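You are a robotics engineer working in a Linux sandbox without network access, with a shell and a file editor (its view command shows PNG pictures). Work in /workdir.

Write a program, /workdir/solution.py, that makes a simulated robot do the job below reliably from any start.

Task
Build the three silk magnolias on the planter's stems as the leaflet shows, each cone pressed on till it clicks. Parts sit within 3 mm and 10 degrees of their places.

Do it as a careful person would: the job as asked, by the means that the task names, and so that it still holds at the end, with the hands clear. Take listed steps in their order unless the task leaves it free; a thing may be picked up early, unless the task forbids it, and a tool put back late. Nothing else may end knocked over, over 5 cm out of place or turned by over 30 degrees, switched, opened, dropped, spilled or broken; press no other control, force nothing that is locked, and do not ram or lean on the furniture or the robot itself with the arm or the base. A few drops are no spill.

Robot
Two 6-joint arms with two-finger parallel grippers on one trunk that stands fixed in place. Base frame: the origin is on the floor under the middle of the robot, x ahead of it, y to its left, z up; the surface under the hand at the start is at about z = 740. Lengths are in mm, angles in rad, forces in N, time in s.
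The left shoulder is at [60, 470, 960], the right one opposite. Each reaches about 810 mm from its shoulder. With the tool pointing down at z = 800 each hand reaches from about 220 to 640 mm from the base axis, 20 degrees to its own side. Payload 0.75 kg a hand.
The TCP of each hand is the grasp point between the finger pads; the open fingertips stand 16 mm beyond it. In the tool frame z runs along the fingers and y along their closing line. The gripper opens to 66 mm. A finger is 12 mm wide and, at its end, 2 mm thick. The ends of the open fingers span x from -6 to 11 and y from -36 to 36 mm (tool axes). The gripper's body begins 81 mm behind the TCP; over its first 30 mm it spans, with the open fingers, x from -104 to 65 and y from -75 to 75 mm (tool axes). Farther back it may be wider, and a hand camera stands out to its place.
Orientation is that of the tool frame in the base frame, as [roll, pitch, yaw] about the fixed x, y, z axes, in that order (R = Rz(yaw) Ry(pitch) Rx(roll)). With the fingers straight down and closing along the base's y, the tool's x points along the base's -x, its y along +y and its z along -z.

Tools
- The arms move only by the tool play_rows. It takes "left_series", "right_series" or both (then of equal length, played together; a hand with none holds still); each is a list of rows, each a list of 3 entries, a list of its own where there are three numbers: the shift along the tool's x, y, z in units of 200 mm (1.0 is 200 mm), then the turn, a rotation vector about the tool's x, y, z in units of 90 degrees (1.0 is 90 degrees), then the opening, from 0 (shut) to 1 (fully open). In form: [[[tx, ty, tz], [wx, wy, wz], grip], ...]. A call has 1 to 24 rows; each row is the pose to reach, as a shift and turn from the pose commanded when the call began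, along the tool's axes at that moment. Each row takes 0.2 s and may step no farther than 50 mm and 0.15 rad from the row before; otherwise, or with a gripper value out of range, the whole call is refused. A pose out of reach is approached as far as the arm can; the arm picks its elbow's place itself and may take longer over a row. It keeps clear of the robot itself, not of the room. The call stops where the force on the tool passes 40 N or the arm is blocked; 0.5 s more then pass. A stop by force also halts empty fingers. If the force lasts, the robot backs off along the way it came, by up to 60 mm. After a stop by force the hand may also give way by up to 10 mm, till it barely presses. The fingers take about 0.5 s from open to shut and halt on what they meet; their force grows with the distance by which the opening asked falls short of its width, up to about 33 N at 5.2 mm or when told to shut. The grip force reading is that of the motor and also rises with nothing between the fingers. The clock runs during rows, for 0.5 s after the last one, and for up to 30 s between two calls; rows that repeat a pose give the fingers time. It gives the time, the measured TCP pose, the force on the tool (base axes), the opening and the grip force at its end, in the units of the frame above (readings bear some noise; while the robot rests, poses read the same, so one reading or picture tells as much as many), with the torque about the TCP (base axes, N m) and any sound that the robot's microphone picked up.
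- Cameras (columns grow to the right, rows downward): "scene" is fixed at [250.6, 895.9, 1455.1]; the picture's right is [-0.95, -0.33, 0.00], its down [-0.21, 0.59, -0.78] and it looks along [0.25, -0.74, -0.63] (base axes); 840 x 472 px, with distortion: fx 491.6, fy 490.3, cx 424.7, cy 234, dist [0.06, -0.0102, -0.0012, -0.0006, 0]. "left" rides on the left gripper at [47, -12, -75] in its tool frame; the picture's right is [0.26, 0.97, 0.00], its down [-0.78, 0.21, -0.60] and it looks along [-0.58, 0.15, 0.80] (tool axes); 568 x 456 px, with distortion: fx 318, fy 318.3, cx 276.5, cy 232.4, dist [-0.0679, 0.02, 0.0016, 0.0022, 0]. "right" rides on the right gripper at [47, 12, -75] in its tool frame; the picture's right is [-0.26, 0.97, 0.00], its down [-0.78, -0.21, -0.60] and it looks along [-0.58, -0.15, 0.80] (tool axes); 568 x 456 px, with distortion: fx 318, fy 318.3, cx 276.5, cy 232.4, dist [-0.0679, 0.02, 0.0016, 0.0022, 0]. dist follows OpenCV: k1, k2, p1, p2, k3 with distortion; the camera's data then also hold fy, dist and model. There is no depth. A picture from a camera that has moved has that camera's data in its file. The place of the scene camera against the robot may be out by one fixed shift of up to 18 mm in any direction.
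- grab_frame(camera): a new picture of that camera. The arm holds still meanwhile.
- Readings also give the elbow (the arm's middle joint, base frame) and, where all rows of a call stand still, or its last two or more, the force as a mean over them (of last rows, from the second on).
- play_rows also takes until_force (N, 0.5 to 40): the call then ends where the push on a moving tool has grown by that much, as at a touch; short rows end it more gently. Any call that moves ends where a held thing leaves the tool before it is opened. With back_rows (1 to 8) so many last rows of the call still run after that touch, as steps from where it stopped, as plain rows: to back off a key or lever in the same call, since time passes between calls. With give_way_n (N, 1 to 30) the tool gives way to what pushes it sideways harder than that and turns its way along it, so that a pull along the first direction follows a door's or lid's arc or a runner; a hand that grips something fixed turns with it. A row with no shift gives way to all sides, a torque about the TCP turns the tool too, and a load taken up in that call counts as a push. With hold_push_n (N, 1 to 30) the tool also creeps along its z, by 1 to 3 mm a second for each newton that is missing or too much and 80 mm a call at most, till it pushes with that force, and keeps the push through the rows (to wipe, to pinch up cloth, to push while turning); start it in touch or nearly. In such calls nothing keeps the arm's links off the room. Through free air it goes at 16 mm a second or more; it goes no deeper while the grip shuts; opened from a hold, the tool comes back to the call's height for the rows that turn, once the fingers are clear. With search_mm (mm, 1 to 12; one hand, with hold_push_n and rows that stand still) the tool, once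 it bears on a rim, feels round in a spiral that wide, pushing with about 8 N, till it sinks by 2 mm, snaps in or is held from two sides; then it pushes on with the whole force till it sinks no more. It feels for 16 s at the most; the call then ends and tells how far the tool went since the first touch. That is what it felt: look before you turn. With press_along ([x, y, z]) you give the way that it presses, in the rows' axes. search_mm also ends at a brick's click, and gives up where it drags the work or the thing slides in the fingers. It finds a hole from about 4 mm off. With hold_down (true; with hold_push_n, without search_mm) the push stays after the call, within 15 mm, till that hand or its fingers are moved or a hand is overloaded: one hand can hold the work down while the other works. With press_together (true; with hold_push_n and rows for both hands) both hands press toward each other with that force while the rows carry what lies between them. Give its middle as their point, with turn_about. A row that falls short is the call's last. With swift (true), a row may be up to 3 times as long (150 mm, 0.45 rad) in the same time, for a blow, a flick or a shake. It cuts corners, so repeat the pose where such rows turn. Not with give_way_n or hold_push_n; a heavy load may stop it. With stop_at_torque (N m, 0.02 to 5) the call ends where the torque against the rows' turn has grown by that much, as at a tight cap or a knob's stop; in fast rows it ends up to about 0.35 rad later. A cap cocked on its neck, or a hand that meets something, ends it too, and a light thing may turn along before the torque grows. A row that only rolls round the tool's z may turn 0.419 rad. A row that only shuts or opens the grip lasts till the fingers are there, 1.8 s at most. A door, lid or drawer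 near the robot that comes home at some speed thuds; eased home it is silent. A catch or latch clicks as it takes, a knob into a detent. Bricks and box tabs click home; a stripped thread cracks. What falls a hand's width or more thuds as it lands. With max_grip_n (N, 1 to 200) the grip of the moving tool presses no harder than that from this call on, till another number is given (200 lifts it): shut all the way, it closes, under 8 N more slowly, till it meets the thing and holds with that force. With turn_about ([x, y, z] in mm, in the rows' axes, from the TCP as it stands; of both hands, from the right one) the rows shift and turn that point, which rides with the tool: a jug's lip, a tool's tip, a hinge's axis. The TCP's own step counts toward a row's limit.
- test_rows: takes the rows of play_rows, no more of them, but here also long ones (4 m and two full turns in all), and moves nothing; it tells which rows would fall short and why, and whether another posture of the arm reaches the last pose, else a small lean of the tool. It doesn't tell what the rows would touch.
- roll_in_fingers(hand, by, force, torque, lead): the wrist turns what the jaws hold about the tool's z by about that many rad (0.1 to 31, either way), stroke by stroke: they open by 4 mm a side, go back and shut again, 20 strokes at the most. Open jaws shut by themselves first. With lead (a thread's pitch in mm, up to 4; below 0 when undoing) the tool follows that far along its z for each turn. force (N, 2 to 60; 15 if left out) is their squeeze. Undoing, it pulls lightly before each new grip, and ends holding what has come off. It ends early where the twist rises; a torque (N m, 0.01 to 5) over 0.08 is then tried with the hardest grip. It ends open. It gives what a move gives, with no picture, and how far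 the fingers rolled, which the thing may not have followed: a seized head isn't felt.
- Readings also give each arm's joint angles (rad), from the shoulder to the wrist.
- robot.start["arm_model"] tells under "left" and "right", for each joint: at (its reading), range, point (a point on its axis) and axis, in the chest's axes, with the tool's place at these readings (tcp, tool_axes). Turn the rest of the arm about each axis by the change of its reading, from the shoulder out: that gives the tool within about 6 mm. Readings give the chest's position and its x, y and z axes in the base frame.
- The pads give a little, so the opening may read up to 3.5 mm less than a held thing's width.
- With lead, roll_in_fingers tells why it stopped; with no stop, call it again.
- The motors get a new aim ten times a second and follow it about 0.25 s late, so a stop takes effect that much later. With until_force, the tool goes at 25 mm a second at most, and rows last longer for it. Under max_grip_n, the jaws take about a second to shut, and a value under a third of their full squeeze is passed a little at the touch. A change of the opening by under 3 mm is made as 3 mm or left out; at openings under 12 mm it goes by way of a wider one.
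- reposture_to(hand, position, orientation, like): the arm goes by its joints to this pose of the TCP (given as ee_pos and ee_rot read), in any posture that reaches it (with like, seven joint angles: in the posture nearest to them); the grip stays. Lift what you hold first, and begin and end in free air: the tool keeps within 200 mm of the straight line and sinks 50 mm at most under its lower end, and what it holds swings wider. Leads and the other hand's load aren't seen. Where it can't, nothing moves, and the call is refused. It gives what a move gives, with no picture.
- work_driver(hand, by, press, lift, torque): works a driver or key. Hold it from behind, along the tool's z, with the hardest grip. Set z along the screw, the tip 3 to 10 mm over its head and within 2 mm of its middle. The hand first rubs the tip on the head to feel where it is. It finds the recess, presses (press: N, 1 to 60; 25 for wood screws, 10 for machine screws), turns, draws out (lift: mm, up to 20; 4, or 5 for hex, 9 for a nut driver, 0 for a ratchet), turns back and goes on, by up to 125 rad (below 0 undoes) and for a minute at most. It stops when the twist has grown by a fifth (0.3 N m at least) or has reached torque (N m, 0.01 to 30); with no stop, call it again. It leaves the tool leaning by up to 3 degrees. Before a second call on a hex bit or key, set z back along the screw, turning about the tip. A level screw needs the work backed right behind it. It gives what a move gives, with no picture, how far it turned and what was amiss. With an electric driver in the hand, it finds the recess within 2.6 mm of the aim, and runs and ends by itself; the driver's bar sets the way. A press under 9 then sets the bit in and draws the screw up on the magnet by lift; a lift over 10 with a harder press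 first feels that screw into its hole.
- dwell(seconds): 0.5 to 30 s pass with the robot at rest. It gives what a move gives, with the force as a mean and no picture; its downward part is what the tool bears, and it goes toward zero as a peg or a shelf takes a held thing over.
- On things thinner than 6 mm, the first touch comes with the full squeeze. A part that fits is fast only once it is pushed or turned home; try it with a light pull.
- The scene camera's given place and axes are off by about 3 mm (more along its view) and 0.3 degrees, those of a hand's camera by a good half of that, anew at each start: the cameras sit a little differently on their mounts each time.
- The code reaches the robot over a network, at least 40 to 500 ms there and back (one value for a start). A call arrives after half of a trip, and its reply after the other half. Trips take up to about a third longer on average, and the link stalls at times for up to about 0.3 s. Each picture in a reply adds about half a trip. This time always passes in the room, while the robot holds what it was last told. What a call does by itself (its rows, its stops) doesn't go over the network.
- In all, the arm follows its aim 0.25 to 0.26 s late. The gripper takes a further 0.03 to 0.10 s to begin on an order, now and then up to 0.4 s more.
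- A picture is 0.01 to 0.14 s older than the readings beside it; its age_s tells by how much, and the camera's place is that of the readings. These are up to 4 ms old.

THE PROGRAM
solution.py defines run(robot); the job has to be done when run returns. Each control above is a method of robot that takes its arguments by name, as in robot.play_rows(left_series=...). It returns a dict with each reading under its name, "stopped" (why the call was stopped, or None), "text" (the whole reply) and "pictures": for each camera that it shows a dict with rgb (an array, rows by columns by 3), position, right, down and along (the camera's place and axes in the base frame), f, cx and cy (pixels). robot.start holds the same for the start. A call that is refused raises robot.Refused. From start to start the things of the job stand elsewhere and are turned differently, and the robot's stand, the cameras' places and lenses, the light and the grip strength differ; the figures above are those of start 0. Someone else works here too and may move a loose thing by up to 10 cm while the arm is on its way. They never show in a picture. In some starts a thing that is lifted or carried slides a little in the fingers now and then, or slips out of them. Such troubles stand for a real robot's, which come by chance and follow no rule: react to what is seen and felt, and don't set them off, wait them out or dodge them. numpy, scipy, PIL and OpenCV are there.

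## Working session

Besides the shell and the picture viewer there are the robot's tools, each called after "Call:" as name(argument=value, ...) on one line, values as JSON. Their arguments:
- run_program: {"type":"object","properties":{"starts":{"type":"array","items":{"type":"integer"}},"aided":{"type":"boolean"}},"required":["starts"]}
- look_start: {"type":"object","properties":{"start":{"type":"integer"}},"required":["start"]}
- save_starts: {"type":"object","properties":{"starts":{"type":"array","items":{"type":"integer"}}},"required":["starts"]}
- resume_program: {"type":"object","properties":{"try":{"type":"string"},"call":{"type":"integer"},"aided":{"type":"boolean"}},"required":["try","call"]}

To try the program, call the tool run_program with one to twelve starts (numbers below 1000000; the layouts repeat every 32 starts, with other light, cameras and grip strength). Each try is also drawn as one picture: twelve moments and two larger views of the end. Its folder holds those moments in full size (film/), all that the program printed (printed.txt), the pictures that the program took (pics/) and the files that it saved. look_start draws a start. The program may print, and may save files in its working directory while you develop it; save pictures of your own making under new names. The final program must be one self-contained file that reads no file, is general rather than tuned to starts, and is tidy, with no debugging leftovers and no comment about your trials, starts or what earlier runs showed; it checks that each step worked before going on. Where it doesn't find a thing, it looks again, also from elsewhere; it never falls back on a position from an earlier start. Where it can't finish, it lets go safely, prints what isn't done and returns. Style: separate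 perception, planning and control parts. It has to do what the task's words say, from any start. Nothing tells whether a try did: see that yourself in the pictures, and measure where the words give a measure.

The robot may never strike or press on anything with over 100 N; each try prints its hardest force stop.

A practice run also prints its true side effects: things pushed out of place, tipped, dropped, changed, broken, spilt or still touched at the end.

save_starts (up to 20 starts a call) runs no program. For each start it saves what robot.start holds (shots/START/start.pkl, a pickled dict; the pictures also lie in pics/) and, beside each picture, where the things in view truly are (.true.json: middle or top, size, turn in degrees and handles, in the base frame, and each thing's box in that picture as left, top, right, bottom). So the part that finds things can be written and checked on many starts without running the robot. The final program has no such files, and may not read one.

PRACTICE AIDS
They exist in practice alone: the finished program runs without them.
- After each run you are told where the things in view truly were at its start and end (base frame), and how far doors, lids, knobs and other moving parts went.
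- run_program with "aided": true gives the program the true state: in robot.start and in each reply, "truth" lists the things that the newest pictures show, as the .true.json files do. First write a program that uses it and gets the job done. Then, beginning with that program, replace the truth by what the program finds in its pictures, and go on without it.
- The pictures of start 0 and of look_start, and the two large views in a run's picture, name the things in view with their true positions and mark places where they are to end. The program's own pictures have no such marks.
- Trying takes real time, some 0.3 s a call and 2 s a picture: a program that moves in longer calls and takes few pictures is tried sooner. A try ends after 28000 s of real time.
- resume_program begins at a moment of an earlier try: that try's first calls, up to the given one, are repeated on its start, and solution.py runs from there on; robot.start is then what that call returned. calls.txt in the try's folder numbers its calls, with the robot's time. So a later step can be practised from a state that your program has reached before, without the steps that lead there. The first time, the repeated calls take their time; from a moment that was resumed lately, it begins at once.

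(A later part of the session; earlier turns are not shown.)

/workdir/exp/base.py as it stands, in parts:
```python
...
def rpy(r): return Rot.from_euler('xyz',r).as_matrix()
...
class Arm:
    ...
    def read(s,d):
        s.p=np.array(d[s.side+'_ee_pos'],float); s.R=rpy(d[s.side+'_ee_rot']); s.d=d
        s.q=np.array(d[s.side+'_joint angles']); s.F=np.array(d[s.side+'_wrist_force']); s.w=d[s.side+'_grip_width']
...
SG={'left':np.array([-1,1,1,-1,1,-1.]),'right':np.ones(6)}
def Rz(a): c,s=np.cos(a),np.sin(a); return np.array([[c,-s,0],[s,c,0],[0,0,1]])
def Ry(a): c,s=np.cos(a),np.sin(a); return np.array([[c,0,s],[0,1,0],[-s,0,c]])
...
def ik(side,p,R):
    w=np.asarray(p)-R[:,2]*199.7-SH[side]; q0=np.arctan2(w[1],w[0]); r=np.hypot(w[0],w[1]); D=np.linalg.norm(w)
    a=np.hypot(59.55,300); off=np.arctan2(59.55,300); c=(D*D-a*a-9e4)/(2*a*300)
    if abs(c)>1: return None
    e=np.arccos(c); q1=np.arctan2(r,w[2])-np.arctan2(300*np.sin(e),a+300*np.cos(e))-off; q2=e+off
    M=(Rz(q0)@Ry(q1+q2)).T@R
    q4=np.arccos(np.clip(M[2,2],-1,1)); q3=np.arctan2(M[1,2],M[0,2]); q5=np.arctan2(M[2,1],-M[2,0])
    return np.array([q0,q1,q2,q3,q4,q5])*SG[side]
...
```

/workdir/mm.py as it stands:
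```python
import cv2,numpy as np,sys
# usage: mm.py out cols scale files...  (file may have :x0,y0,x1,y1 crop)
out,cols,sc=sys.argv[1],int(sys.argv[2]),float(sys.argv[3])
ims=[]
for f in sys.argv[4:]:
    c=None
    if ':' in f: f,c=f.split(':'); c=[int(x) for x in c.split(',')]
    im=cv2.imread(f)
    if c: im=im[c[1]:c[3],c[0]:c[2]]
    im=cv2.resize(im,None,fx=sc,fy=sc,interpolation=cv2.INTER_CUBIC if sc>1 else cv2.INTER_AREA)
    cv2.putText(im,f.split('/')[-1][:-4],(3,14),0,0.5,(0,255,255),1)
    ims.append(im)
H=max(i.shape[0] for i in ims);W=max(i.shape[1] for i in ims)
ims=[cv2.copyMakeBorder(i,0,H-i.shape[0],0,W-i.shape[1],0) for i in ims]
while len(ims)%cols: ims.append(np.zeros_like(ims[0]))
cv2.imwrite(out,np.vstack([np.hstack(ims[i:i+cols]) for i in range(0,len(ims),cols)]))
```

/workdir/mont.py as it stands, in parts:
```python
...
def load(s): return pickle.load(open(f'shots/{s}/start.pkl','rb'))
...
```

View /workdir/start0/pics/000_scene.png

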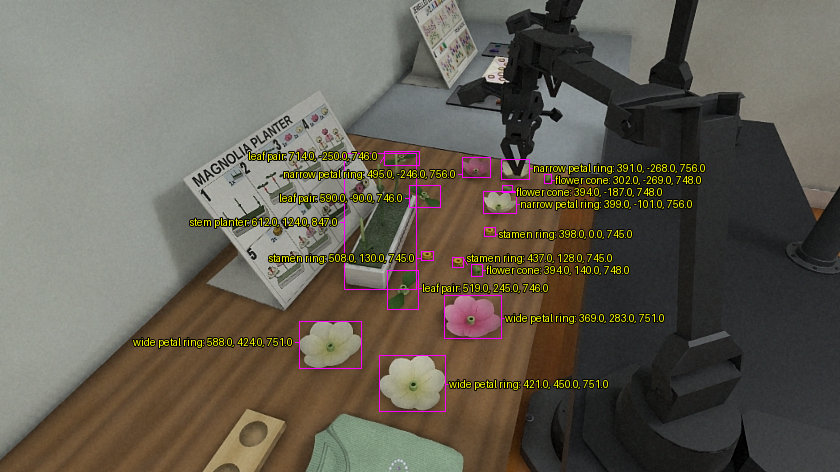

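```bash
cd /workdir; python3 mm.py v/m.png 2 1.4 start0/pics/000_left.png start0/pics/000_right.png; ls runs/*/pics | head -120; ls exp; python3 -c "
import json;d=json.load(open('shots/0/pics/000_scene.true.json'));print({k:v for k,v in d.items() if k!='things'})
for t in d['things']: print(t)"
```

```text
runs/003_start1/pics:
000_left.json
000_left.png
000_right.json
000_right.png
000_scene.json
000_scene.png

runs/004_start0/pics:
000_left.json
000_left.png
000_right.json
000_right.png
000_scene.json
000_scene.png
002_left.json
002_left.png
004_left.json
004_left.png
007_left.json
007_left.png
009_left.json
009_left.png
011_left.json
011_left.png
013_left.json
013_left.png
016_left.json
016_left.png
019_left.json
019_left.png
022_left.json
022_left.png
024_left.json
024_left.png
026_left.json
026_left.png
029_left.json
029_left.png
031_right.json
031_right.png
033_right.json
033_right.png
036_right.json
036_right.png

runs/005_start27/pics:
000_left.json
000_left.png
000_right.json
000_right.png
000_scene.json
000_scene.png
005_right.json
005_right.png
007_right.json
007_right.png
011_right.json
011_right.png
013_right.json
013_right.png
017_left.json
017_left.png
019_left.json
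019_left.png
021_left.json
021_left.png
026_left.json
026_left.png
029_left.json
029_left.png

runs/006_start27/pics:
000_left.json
000_left.png
000_right.json
000_right.png
000_scene.json
000_scene.png

runs/007_start27/pics:
000_left.json
000_left.png
000_right.json
000_right.png
000_scene.json
000_scene.png
003_left.json
003_left.png
007_left.json
007_left.png
010_left.json
010_left.png
014_left.json
014_left.png
017_left.json
017_left.png
020_left.json
020_left.png
024_left.json
024_left.png
027_left.json
027_left.png
031_left.json
031_left.png
034_left.json
034_left.png
038_left.json
038_left.png
041_left.json
041_left.png
044_left.json
044_left.png
050_right.json
050_right.png
052_right.json
052_right.png
055_right.json
055_right.png
057_right.json
base.py
e1.py
e2.py
e3.py
e4.py
e5.py
e6.py
holes.py
{'time_s': 0.0}
{'name': 'stem planter', 'centre': [612.0, 124.0, 847.0], 'size': [280.0, 85.0, 214.0], 'yaw': 97.0, 'tilt': 0, 'foot_top_z': [740.0, 954.0], 'box': [344, 153, 416, 289]}
{'name': 'leaf pair', 'centre': [519.0, 245.0, 746.0], 'size': [118.0, 33.0, 12.0], 'yaw': 89.0, 'tilt': 0, 'foot_top_z': [740.0, 752.0], 'box': [387, 270, 418, 309]}
{'name': 'wide petal ring', 'centre': [421.0, 450.0, 751.0], 'size': [109.0, 103.0, 23.0], 'yaw': -94.0, 'tilt': 0, 'foot_top_z': [740.0, 763.0], 'box': [379, 355, 445, 411]}
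{'name': 'narrow petal ring', 'centre': [391.0, -268.0, 756.0], 'size': [80.0, 75.0, 32.0], 'yaw': -82.0, 'tilt': 0, 'foot_top_z': [740.0, 772.0], 'box': [501, 159, 529, 179]}
{'name': 'stamen ring', 'centre': [437.0, 128.0, 745.0], 'size': [24.0, 24.0, 10.0], 'yaw': -171.0, 'tilt': 0, 'foot_top_z': [740.0, 750.0], 'box': [452, 257, 463, 267]}
{'name': 'leaf pair', 'centre': [590.0, -90.0, 746.0], 'size': [118.0, 33.0, 12.0], 'yaw': -35.0, 'tilt': 0, 'foot_top_z': [740.0, 752.0], 'box': [409, 185, 440, 207]}
{'name': 'wide petal ring', 'centre': [369.0, 283.0, 751.0], 'size': [109.0, 103.0, 23.0], 'yaw': 62.0, 'tilt': 0, 'foot_top_z': [740.0, 763.0], 'box': [444, 295, 501, 338]}
{'name': 'narrow petal ring', 'centre': [495.0, -246.0, 756.0], 'size': [80.0, 75.0, 32.0], 'yaw': -7.0, 'tilt': 0, 'foot_top_z': [740.0, 772.0], 'box': [462, 157, 490, 177]}
{'name': 'stamen ring', 'centre': [398.0, 0.0, 745.0], 'size': [24.0, 24.0, 10.0], 'yaw': -30.0, 'tilt': 0, 'foot_top_z': [740.0, 750.0], 'box': [484, 227, 495, 236]}
{'name': 'leaf pair', 'centre': [714.0, -250.0, 746.0], 'size': [118.0, 33.0, 12.0], 'yaw': -125.0, 'tilt': 0, 'foot_top_z': [740.0, 752.0], 'box': [384, 151, 419, 165]}
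{'name': 'wide petal ring', 'centre': [588.0, 424.0, 751.0], 'size': [109.0, 103.0, 23.0], 'yaw': -160.0, 'tilt': 0, 'foot_top_z': [740.0, 763.0], 'box': [299, 321, 361, 368]}
{'name': 'narrow petal ring', 'centre': [399.0, -101.0, 756.0], 'size': [80.0, 75.0, 32.0], 'yaw': -52.0, 'tilt': 0, 'foot_top_z': [740.0, 772.0], 'box': [483, 191, 516, 213]}
{'name': 'stamen ring', 'centre': [508.0, 130.0, 745.0], 'size': [24.0, 24.0, 10.0], 'yaw': -80.0, 'tilt': 0, 'foot_top_z': [740.0, 750.0], 'box': [421, 251, 433, 260]}
{'name': 'flower cone', 'centre': [394.0, -187.0, 748.0], 'size': [16.0, 16.0, 24.0], 'yaw': 179.0, 'tilt': 92, 'foot_top_z': [739.0, 756.0], 'box': [502, 185, 512, 192]}
{'name': 'flower cone', 'centre': [394.0, 140.0, 748.0], 'size': [16.0, 16.0, 24.0], 'yaw': -50.0, 'tilt': 92, 'foot_top_z': [739.0, 756.0], 'box': [471, 264, 482, 276]}
{'name': 'flower cone', 'centre': [302.0, -269.0, 748.0], 'size': [16.0, 16.0, 24.0], 'yaw': 89.0, 'tilt': 92, 'foot_top_z': [739.0, 756.0], 'box': [544, 174, 551, 183]}
```

View /workdir/v/m.png

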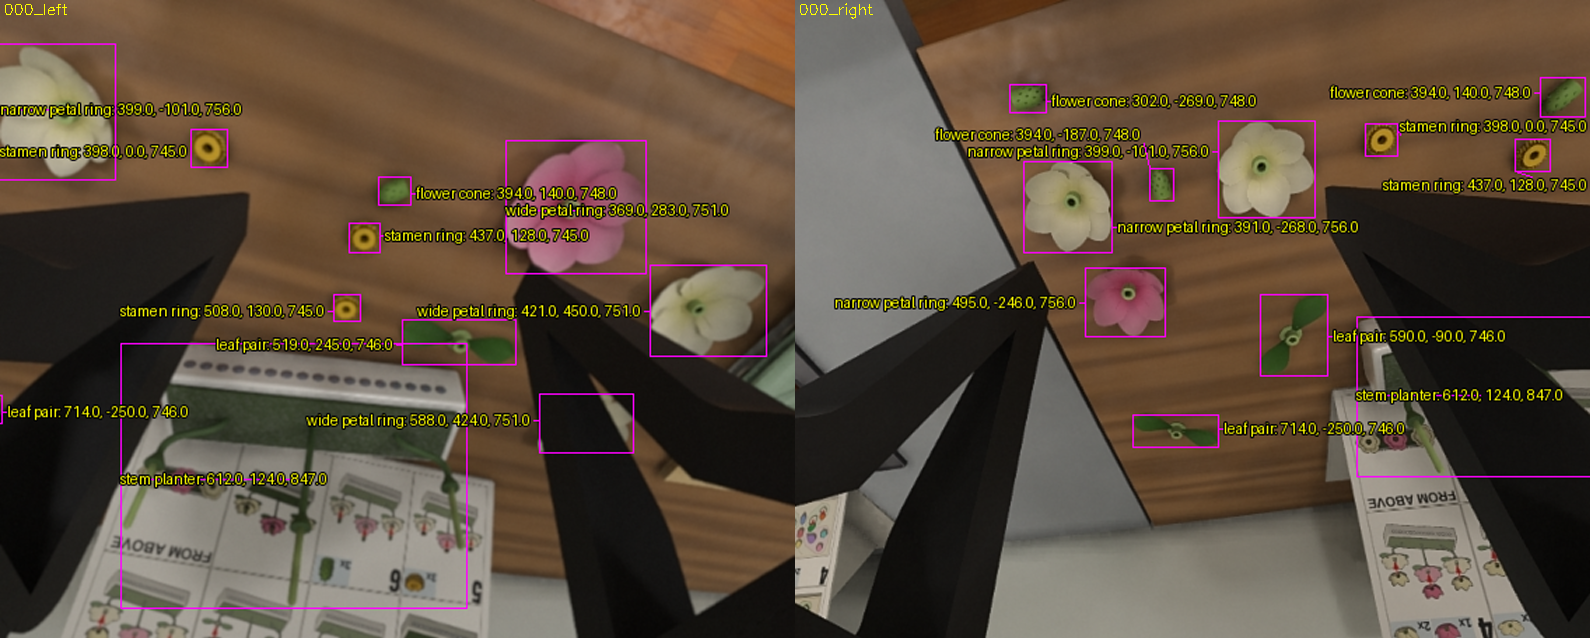

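```bash
cd /workdir; for r in 007 008 009 010; do ls runs/${r}_start27/pics/*.png | xargs -n1 basename | tr '\n' ' '; echo; done; python3 mm.py v/m.png 5 0.6 $(ls runs/005_start27/pics/0[0-9][1-9]*.png | head -10) $(ls runs/007_start27/pics/0*left.png | tail -10)
```

```text
000_left.png 000_right.png 000_scene.png 003_left.png 007_left.png 010_left.png 014_left.png 017_left.png 020_left.png 024_left.png 027_left.png 031_left.png 034_left.png 038_left.png 041_left.png 044_left.png 050_right.png 052_right.png 055_right.png 057_right.png 059_right.png 062_right.png 065_right.png 067_right.png 070_right.png 072_right.png 074_right.png 077_right.png 079_right.png 082_right.png 084_right.png 087_right.png 089_right.png 091_right.png 094_right.png 096_right.png 098_right.png 101_right.png 103_right.png 106_right.png 108_right.png 110_right.png 113_right.png 116_right.png 118_right.png 120_right.png 
000_left.png 000_right.png 000_scene.png 003_right.png 007_right.png 010_right.png 015_right.png 017_right.png 019_right.png 023_left.png 026_left.png 028_left.png 031_left.png 032_right.png 042_right.png 046_right.png 049_right.png 054_right.png 057_right.png 059_right.png 063_left.png 065_left.png 067_left.png 070_left.png 071_right.png 081_right.png 084_right.png 088_right.png 093_right.png 096_right.png 098_right.png 102_left.png 104_left.png 106_left.png 109_left.png 110_right.png 119_right.png 123_right.png 126_right.png 131_right.png 133_right.png 135_right.png 139_left.png 141_left.png 143_left.png 146_left.png 147_right.png 
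000_left.png 000_right.png 000_scene.png 183_right.png 185_right.png 187_right.png 190_right.png 192_right.png 194_right.png 196_right.png 199_right.png 201_right.png 203_right.png 205_right.png 208_right.png 210_right.png 212_right.png 215_right.png 217_right.png 219_right.png 221_right.png 224_right.png 226_right.png 228_right.png 230_right.png 233_right.png 235_right.png 237_right.png 239_right.png 241_right.png 244_right.png 246_right.png 248_right.png 250_right.png 252_right.png 
000_left.png 000_right.png 000_scene.png 183_right.png 185_right.png 188_right.png 191_right.png 194_right.png 196_right.png 198_right.png 200_right.png 203_right.png 205_right.png 207_right.png 209_right.png 212_right.png 215_right.png 218_right.png 220_right.png 222_right.png 224_right.png 227_right.png 229_right.png 231_right.png 233_right.png 236_right.png 238_right.png 240_right.png 243_right.png 246_right.png 248_right.png 250_right.png 252_right.png 254_right.png 257_right.png 
```

View /workdir/v/m.png

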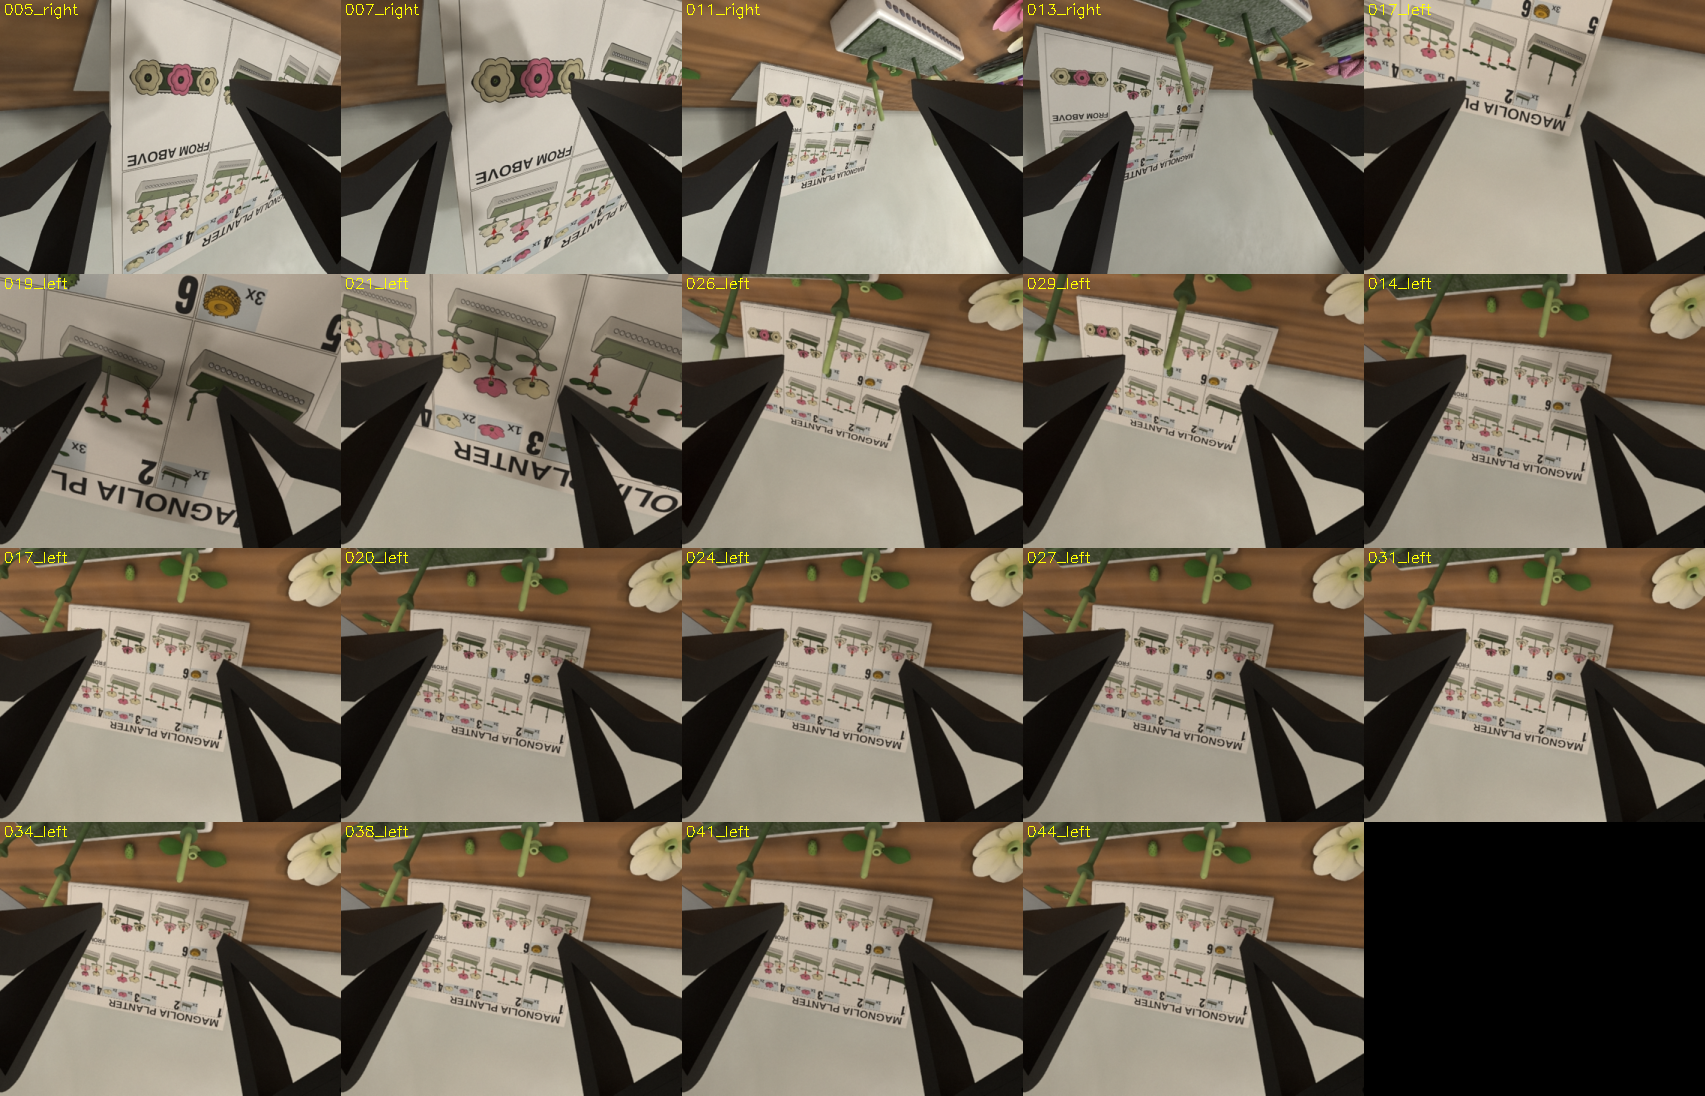

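```bash
cd /workdir; cd runs/008_start27/pics; python3 /workdir/mm.py /workdir/v/m.png 4 0.8 023_left.png 026_left.png 028_left.png 031_left.png 032_right.png 063_left.png 065_left.png 067_left.png 070_left.png 071_right.png 102_left.png 110_right.png; cat /workdir/exp/e4.py
```

```text
def run(robot):
    log=[('start',None,None,None,robot.start)]
    L=Arm(robot,'left',log)
    p=np.array([420,310,985.]);R=tool(-25,35)
    L.go([380,330,1050],tool(-25,35))
    q0=ik('left',p,R)
    L.go(p,R);L.pic()
    for j in range(6):
        for sg in (1,-1):
            q=q0.copy();q[j]+=sg*(0.07 if j>2 else 0.04)
            L.go(*fk('left',q),quiet=True)
            L.go(p,R,quiet=True);L.pic()
    L.go([330,330,1000],tool(-25,20))
    # posture dependence: look at the table from many poses
    rng=np.random.default_rng(0)
    Rr=Arm(robot,'right',log)
    n=0
    Rr.go([330,-150,950],tool(35,0))
    while n<30:
        c=np.array([rng.uniform(300,430),rng.uniform(-200,-20),745]); 
        R=tool(rng.uniform(-30,110),rng.uniform(-25,35))
        dist=rng.uniform(200,330)
        a=R@[-0.58,-0.15,0.8]; p=c-a*dist-R@[47,12,-75]+R@[-20,0,0]
        q=ik('right',p,R)
        if q is None or (q<LO+.1).any() or (q>HI-.1).any() or p[2]<840 or p[1]>-40 or q[4]<0.4: continue
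        Rr.go(p,R,quiet=True);Rr.pic();n+=1
    pickle.dump(log,open('log.pkl','wb'))
```

View /workdir/v/m.png

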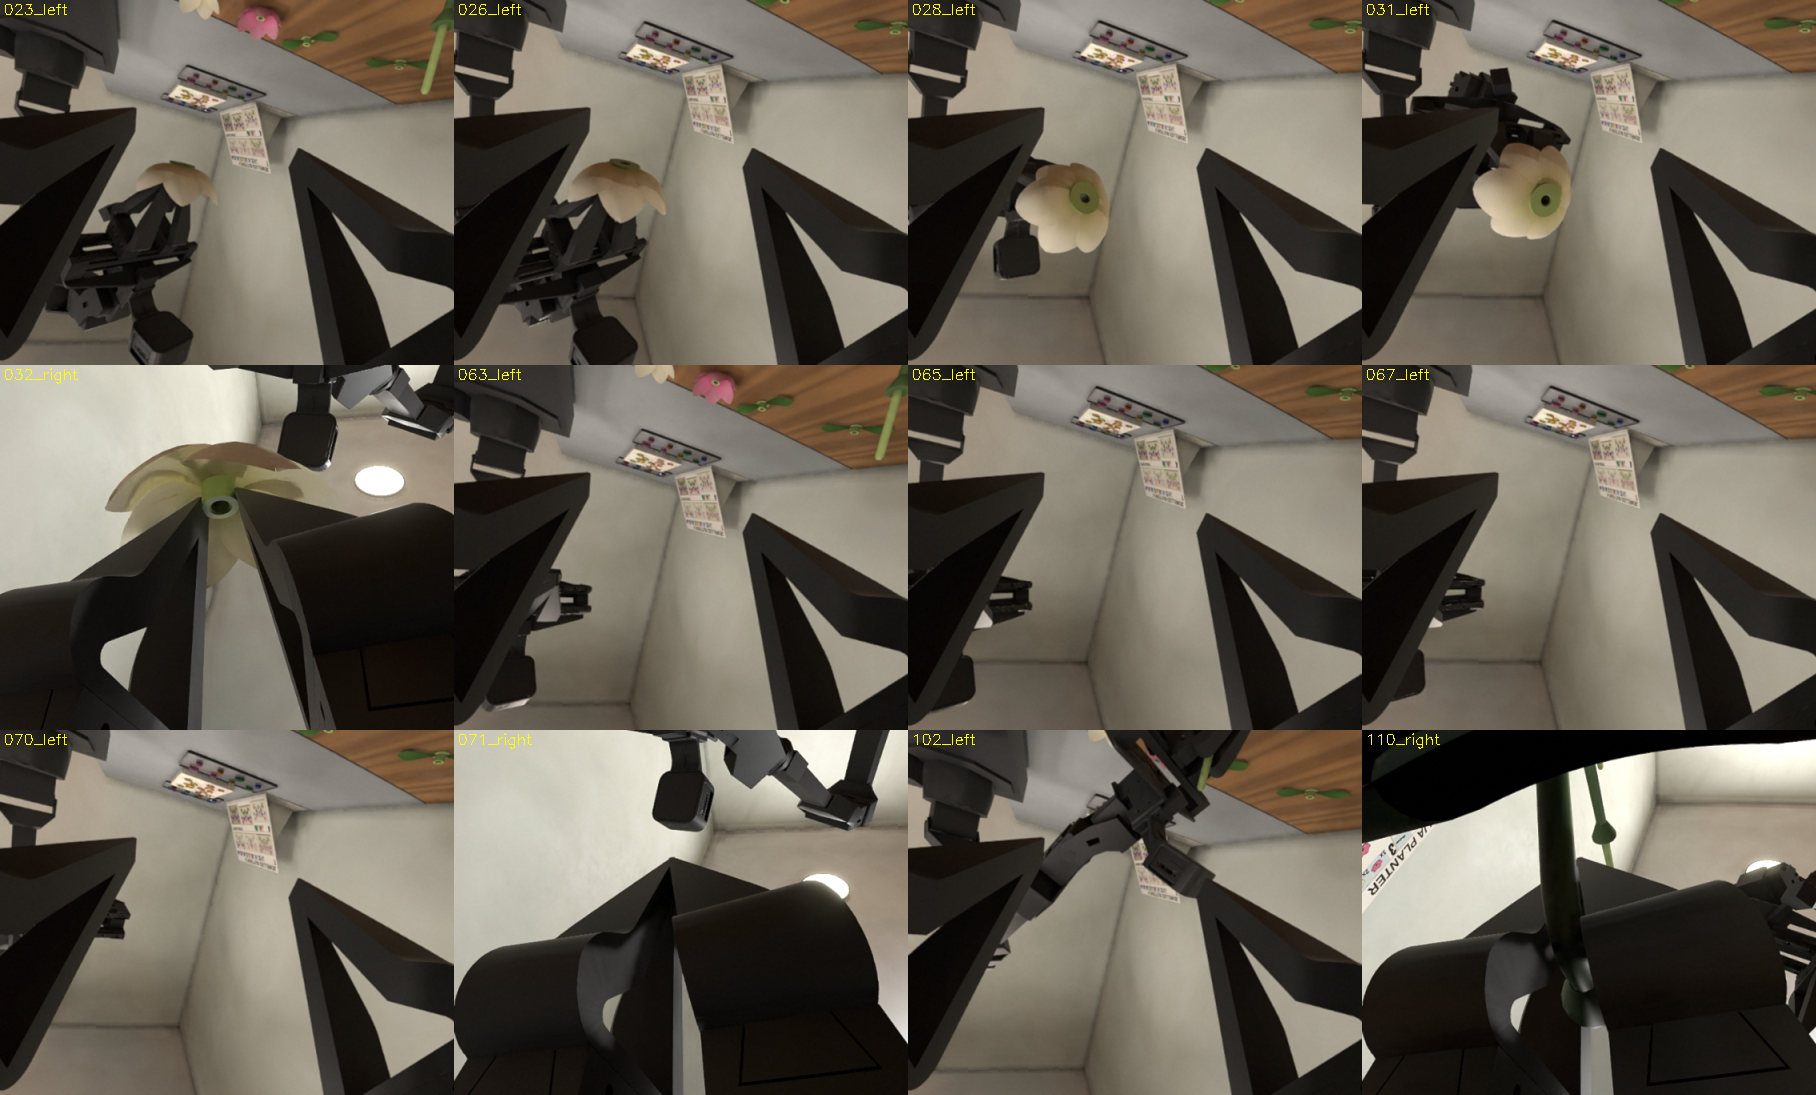

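```bash
cd /workdir; cat > t4.py <<'E'
exec(open('exp/base.py').read())
import glob
def frames(q):
    out=[]; R=Rz(q[0]); p=np.zeros(3); out.append((p,R[:,2])); R=R@Ry(q[1]); out.append((p,R[:,1])); p=p+R@[59.55,0,300]; R=R@Ry(q[2]); out.append((p,R[:,1]))
    p=p+R@[0,0,300]; R=R@Rz(q[3]); out.append((p,R[:,2])); R=R@Ry(q[4]); out.append((p,R[:,1])); R=R@Rz(q[5]); out.append((p,R[:,2])); return out,p,R
def tau(q):
    f,w,R=frames(q); e=f[2][0]; s=f[1][0]
    ms=[(0.8,(s+e)/2*1,1),(0.75,(e+w)/2,2),(0.8,w+R@[-10,0,90],5)]
    return np.array([sum(np.cross(c-f[j][0],[0,0,-9.81*m])@f[j][1] for m,c,k in ms if j<=k)/1000 for j in range(6)])
for run,side in (('007','right'),('010','right'),('008','right'),('007','left'),('004','left')):
    L=pickle.load(open(glob.glob(f'runs/{run}_*/log.pkl')[0],'rb'))
    D=[];prev=None
    for e in L:
        if e[0]=='go' and e[1]==side and not e[4]['stopped']:
            qc=ik(side,e[2],e[3]); qm=ik(side,e[4][side+'_ee_pos'],rpy(e[4][side+'_ee_rot']))
            if qc is None or qm is None: continue
            qc=qc*SG[side];qm=qm*SG[side]
            if prev is not None: D.append((qm-prev,qc-qm,tau(qm)))
            prev=qm
    D=np.array(D); print(run,side,len(D))
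    for j in range(6):
        m=(abs(D[:,0,j])>0.02)&(abs(D[:,1,j])<0.08); d=np.sign(D[m,0,j]); t=D[m,2,j]; y=D[m,1,j]*1000
        if m.sum()<8: continue
        A=np.c_[t,d,d*abs(t)] if j in(1,2) else np.c_[t,d]
        w=np.ones(len(y))
        for _ in range(10):
            s=np.linalg.lstsq(A*w[:,None],y*w,rcond=None)[0]; r=A@s-y; w=1/np.sqrt(1+(r/1.5)**2)
        print('  j',j,m.sum(),s,'med %.2f p90 %.2f'%(np.median(abs(r)),np.percentile(abs(r),90)),'tau',t.min().round(2),t.max().round(2))
e=[e for e in L if e[0]=='pic'][0][4]; print({k:v for k,v in e['pictures']['left'].items() if k!='rgb'}); print(e.keys())
e=[e for e in L if e[0]=='go'][0][4]; print(e)
E
python3 t4.py
```

```text
007 right 30
  j 0 28 [0.   1.07] med 1.90 p90 4.34 tau 0.0 0.0
  j 1 27 [-0.68 17.03 -0.89] med 1.24 p90 7.69 tau 2.53 7.32
  j 2 28 [-0.82 25.96 -6.28] med 3.04 p90 11.95 tau 2.56 3.32
  j 3 30 [9.55 4.36] med 3.36 p90 10.10 tau -0.31 0.25
  j 4 29 [2.09 6.46] med 3.14 p90 11.84 tau -0.21 0.23
  j 5 30 [86.35  2.91] med 2.60 p90 6.07 tau -0.0 0.0
010 right 188
  j 0 38 [0.   1.76] med 2.72 p90 7.40 tau 0.0 0.0
  j 1 36 [-3.37  6.58  1.03] med 2.95 p90 7.10 tau 1.86 8.02
  j 2 55 [-2.15  5.35  1.54] med 3.53 p90 14.17 tau 2.03 3.91
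  j 3 33 [-8.74  2.4 ] med 2.39 p90 6.04 tau -0.43 0.29
  j 4 52 [0.28 4.95] med 4.38 p90 10.92 tau -0.36 0.46
  j 5 36 [-340.11    1.75] med 3.68 p90 8.63 tau -0.04 0.0
008 right 64
  j 0 20 [ 0.   -9.86] med 36.54 p90 72.04 tau 0.0 0.0
  j 1 19 [  4.4  -92.    13.51] med 19.07 p90 89.72 tau 4.51 8.19
  j 2 16 [ -4.15  26.13 -12.69] med 37.40 p90 51.85 tau 2.34 3.83
  j 3 8 [-526.37  -44.77] med 27.04 p90 66.32 tau -0.14 0.01
  j 4 18 [-26.24  -1.84] med 28.05 p90 62.33 tau -0.65 0.39
007 left 26
004 left 7
{'position': array([ 295. ,  134.8, 1120.1]), 'right': array([-0.26,  0.97,  0.01]), 'down': array([0.78, 0.2 , 0.59]), 'along': array([ 0.57,  0.16, -0.81]), 'f': 318.0, 'cx': 276.5, 'cy': 232.4, 'fy': 318.3, 'dist': array([-0.07,  0.02,  0.  ,  0.  ,  0.  ]), 'model': 'radial', 'age_s': 0.024}
dict_keys(['stopped', 'text', 'taken', 'truth', 'pictures'])
{'stopped': None, 'text': "t: 1.1\nleft_ee_pos: [341.4, 148.1, 1044.6]\nleft_ee_rot: [3.138, -0.006, -3.14]\nleft_wrist_force: [7.6, -9.1, 2.0]\nleft_ft_torque: [-0.14, -0.2, 0.02]\nleft_grip_width: 65.9\nleft_finger_force: 0.1\nleft_joint angles: [0.852, 0.241, 0.0, 1.307, 0.002, 1.602, 0.853]\nleft_elbow: [145.0, 373.0, 1237.0]\nright_ee_pos: [319.8, -150.5, 1053.3]\nright_ee_rot: [-3.129, -0.009, -3.138]\nright_wrist_force: [0.9, 1.4, 2.0]\nright_ft_torque: [-0.01, 0.14, 0.03]\nright_grip_width: 65.9\nright_finger_force: 0.3\nright_joint angles: [0.888, 0.188, 0.0, 1.351, 0.0, 1.618, 0.885]\nright_elbow: [132.0, -381.1, 1243.9]\nleft joints allow a turn about the tool's z of: [3.84, -2.094]\nchest position: [-0.1, -0.0, 959.9]\nchest axes: [[1.0, 0.0, 0.0], [0.0, 1.0, 0.0], [0.0, 0.0, 1.0]]", 't': 1.1, 'left_ee_pos': [341.4, 148.1, 1044.6], 'left_ee_rot': [3.138, -0.006, -3.14], 'left_wrist_force': [7.6, -9.1, 2.0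], 'left_ft_torque': [-0.14, -0.2, 0.02], 'left_grip_width': 65.9, 'left_finger_force': 0.1, 'left_joint angles': [0.852, 0.241, 0.0, 1.307, 0.002, 1.602, 0.853], 'left_elbow': [145.0, 373.0, 1237.0], 'right_ee_pos': [319.8, -150.5, 1053.3], 'right_ee_rot': [-3.129, -0.009, -3.138], 'right_wrist_force': [0.9, 1.4, 2.0], 'right_ft_torque': [-0.01, 0.14, 0.03], 'right_grip_width': 65.9, 'right_finger_force': 0.3, 'right_joint angles': [0.888, 0.188, 0.0, 1.351, 0.0, 1.618, 0.885], 'right_elbow': [132.0, -381.1, 1243.9], "left joints allow a turn about the tool's z of": [3.84, -2.094], 'chest position': [-0.1, -0.0, 959.9], 'chest axes': [[1.0, 0.0, 0.0], [0.0, 1.0, 0.0], [0.0, 0.0, 1.0]], 'truth': [{'name': 'stem planter', 'centre': [612.0, 124.0, 847.0], 'size': [280.0, 85.0, 214.0], 'yaw': 97.0, 'tilt': 0, 'foot_top_z': [740.0, 954.0]}, {'name': 'leaf pair', 'centre': [519.0, 245.0, 746.0], 'size': [118.0, 33.0, 12.0], 'yaw': 89.0, 'tilt': 0, 'foot_top_z': [740.0, 752.0]}, {'name': 'wide petal ring', 'centre': [421.0, 450.0, 751.0], 'size': [109.0, 103.0, 23.0], 'yaw': -94.0, 'tilt': 0, 'foot_top_z': [740.0, 763.0]}, {'name': 'narrow petal ring', 'centre': [391.0, -268.0, 756.0], 'size': [80.0, 75.0, 32.0], 'yaw': -82.0, 'tilt': 0, 'foot_top_z': [740.0, 772.0]}, {'name': 'stamen ring', 'centre': [437.0, 128.0, 745.0], 'size': [24.0, 24.0, 10.0], 'yaw': -171.0, 'tilt': 0, 'foot_top_z': [740.0, 750.0]}, {'name': 'leaf pair', 'centre': [590.0, -90.0, 746.0], 'size': [118.0, 33.0, 12.0], 'yaw': -35.0, 'tilt': 0, 'foot_top_z': [740.0, 752.0]}, {'name': 'wide petal ring', 'centre': [369.0, 283.0, 751.0], 'size': [109.0, 103.0, 23.0], 'yaw': 62.0, 'tilt': 0, 'foot_top_z': [740.0, 763.0]}, {'name': 'narrow petal ring', 'centre': [495.0, -246.0, 756.0], 'size': [80.0, 75.0, 32.0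], 'yaw': -7.0, 'tilt': 0, 'foot_top_z': [740.0, 772.0]}, {'name': 'stamen ring', 'centre': [398.0, 0.0, 745.0], 'size': [24.0, 24.0, 10.0], 'yaw': -30.0, 'tilt': 0, 'foot_top_z': [740.0, 750.0]}, {'name': 'leaf pair', 'centre': [714.0, -250.0, 746.0], 'size': [118.0, 33.0, 12.0], 'yaw': -125.0, 'tilt': 0, 'foot_top_z': [740.0, 752.0]}, {'name': 'wide petal ring', 'centre': [588.0, 424.0, 751.0], 'size': [109.0, 103.0, 23.0], 'yaw': -160.0, 'tilt': 0, 'foot_top_z': [740.0, 763.0]}, {'name': 'narrow petal ring', 'centre': [399.0, -101.0, 756.0], 'size': [80.0, 75.0, 32.0], 'yaw': -52.0, 'tilt': 0, 'foot_top_z': [740.0, 772.0]}, {'name': 'stamen ring', 'centre': [508.0, 130.0, 745.0], 'size': [24.0, 24.0, 10.0], 'yaw': -80.0, 'tilt': 0, 'foot_top_z': [740.0, 750.0]}, {'name': 'flower cone', 'centre': [394.0, -187.0, 748.0], 'size': [16.0, 16.0, 24.0], 'yaw': 179.0, 'tilt': 92, 'foot_top_z': [739.0, 756.0]}, {'name': 'flower cone', 'centre': [394.0, 140.0, 748.0], 'size': [16.0, 16.0, 24.0], 'yaw': -50.0, 'tilt': 92, 'foot_top_z': [739.0, 756.0]}, {'name': 'flower cone', 'centre': [302.0, -269.0, 748.0], 'size': [16.0, 16.0, 24.0], 'yaw': 89.0, 'tilt': 92, 'foot_top_z': [739.0, 756.0]}], 'pictures': {}}
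```

```bash
cd /workdir; cat > exp/e7.py <<'E'
def main(robot,log):
    import os
    t0=time.time(); print('pid',os.getpid(),'start',t0%10000)
    A=Arm(robot,'right',log)
    for k in range(3):
        t=time.time(); d=robot.play_rows(right_series=[[[0,0.01*(i%2),0],[0,0,0],1.0] for i in range(24)]); print('24 rows',time.time()-t,d['t'])
    for k in range(3):
        t=time.time(); d=robot.play_rows(right_series=[[[0,0.0,0],[0,0,0],1.0]]); print('1 row',time.time()-t,d['t'])
    for k in range(3):
        t=time.time(); d=robot.grab_frame(camera='right'); print('pic',time.time()-t,d['taken'])
    print('end',time.time()%10000)
E
cat exp/base.py exp/e7.py > solution.py
```

```text
(no output)
```

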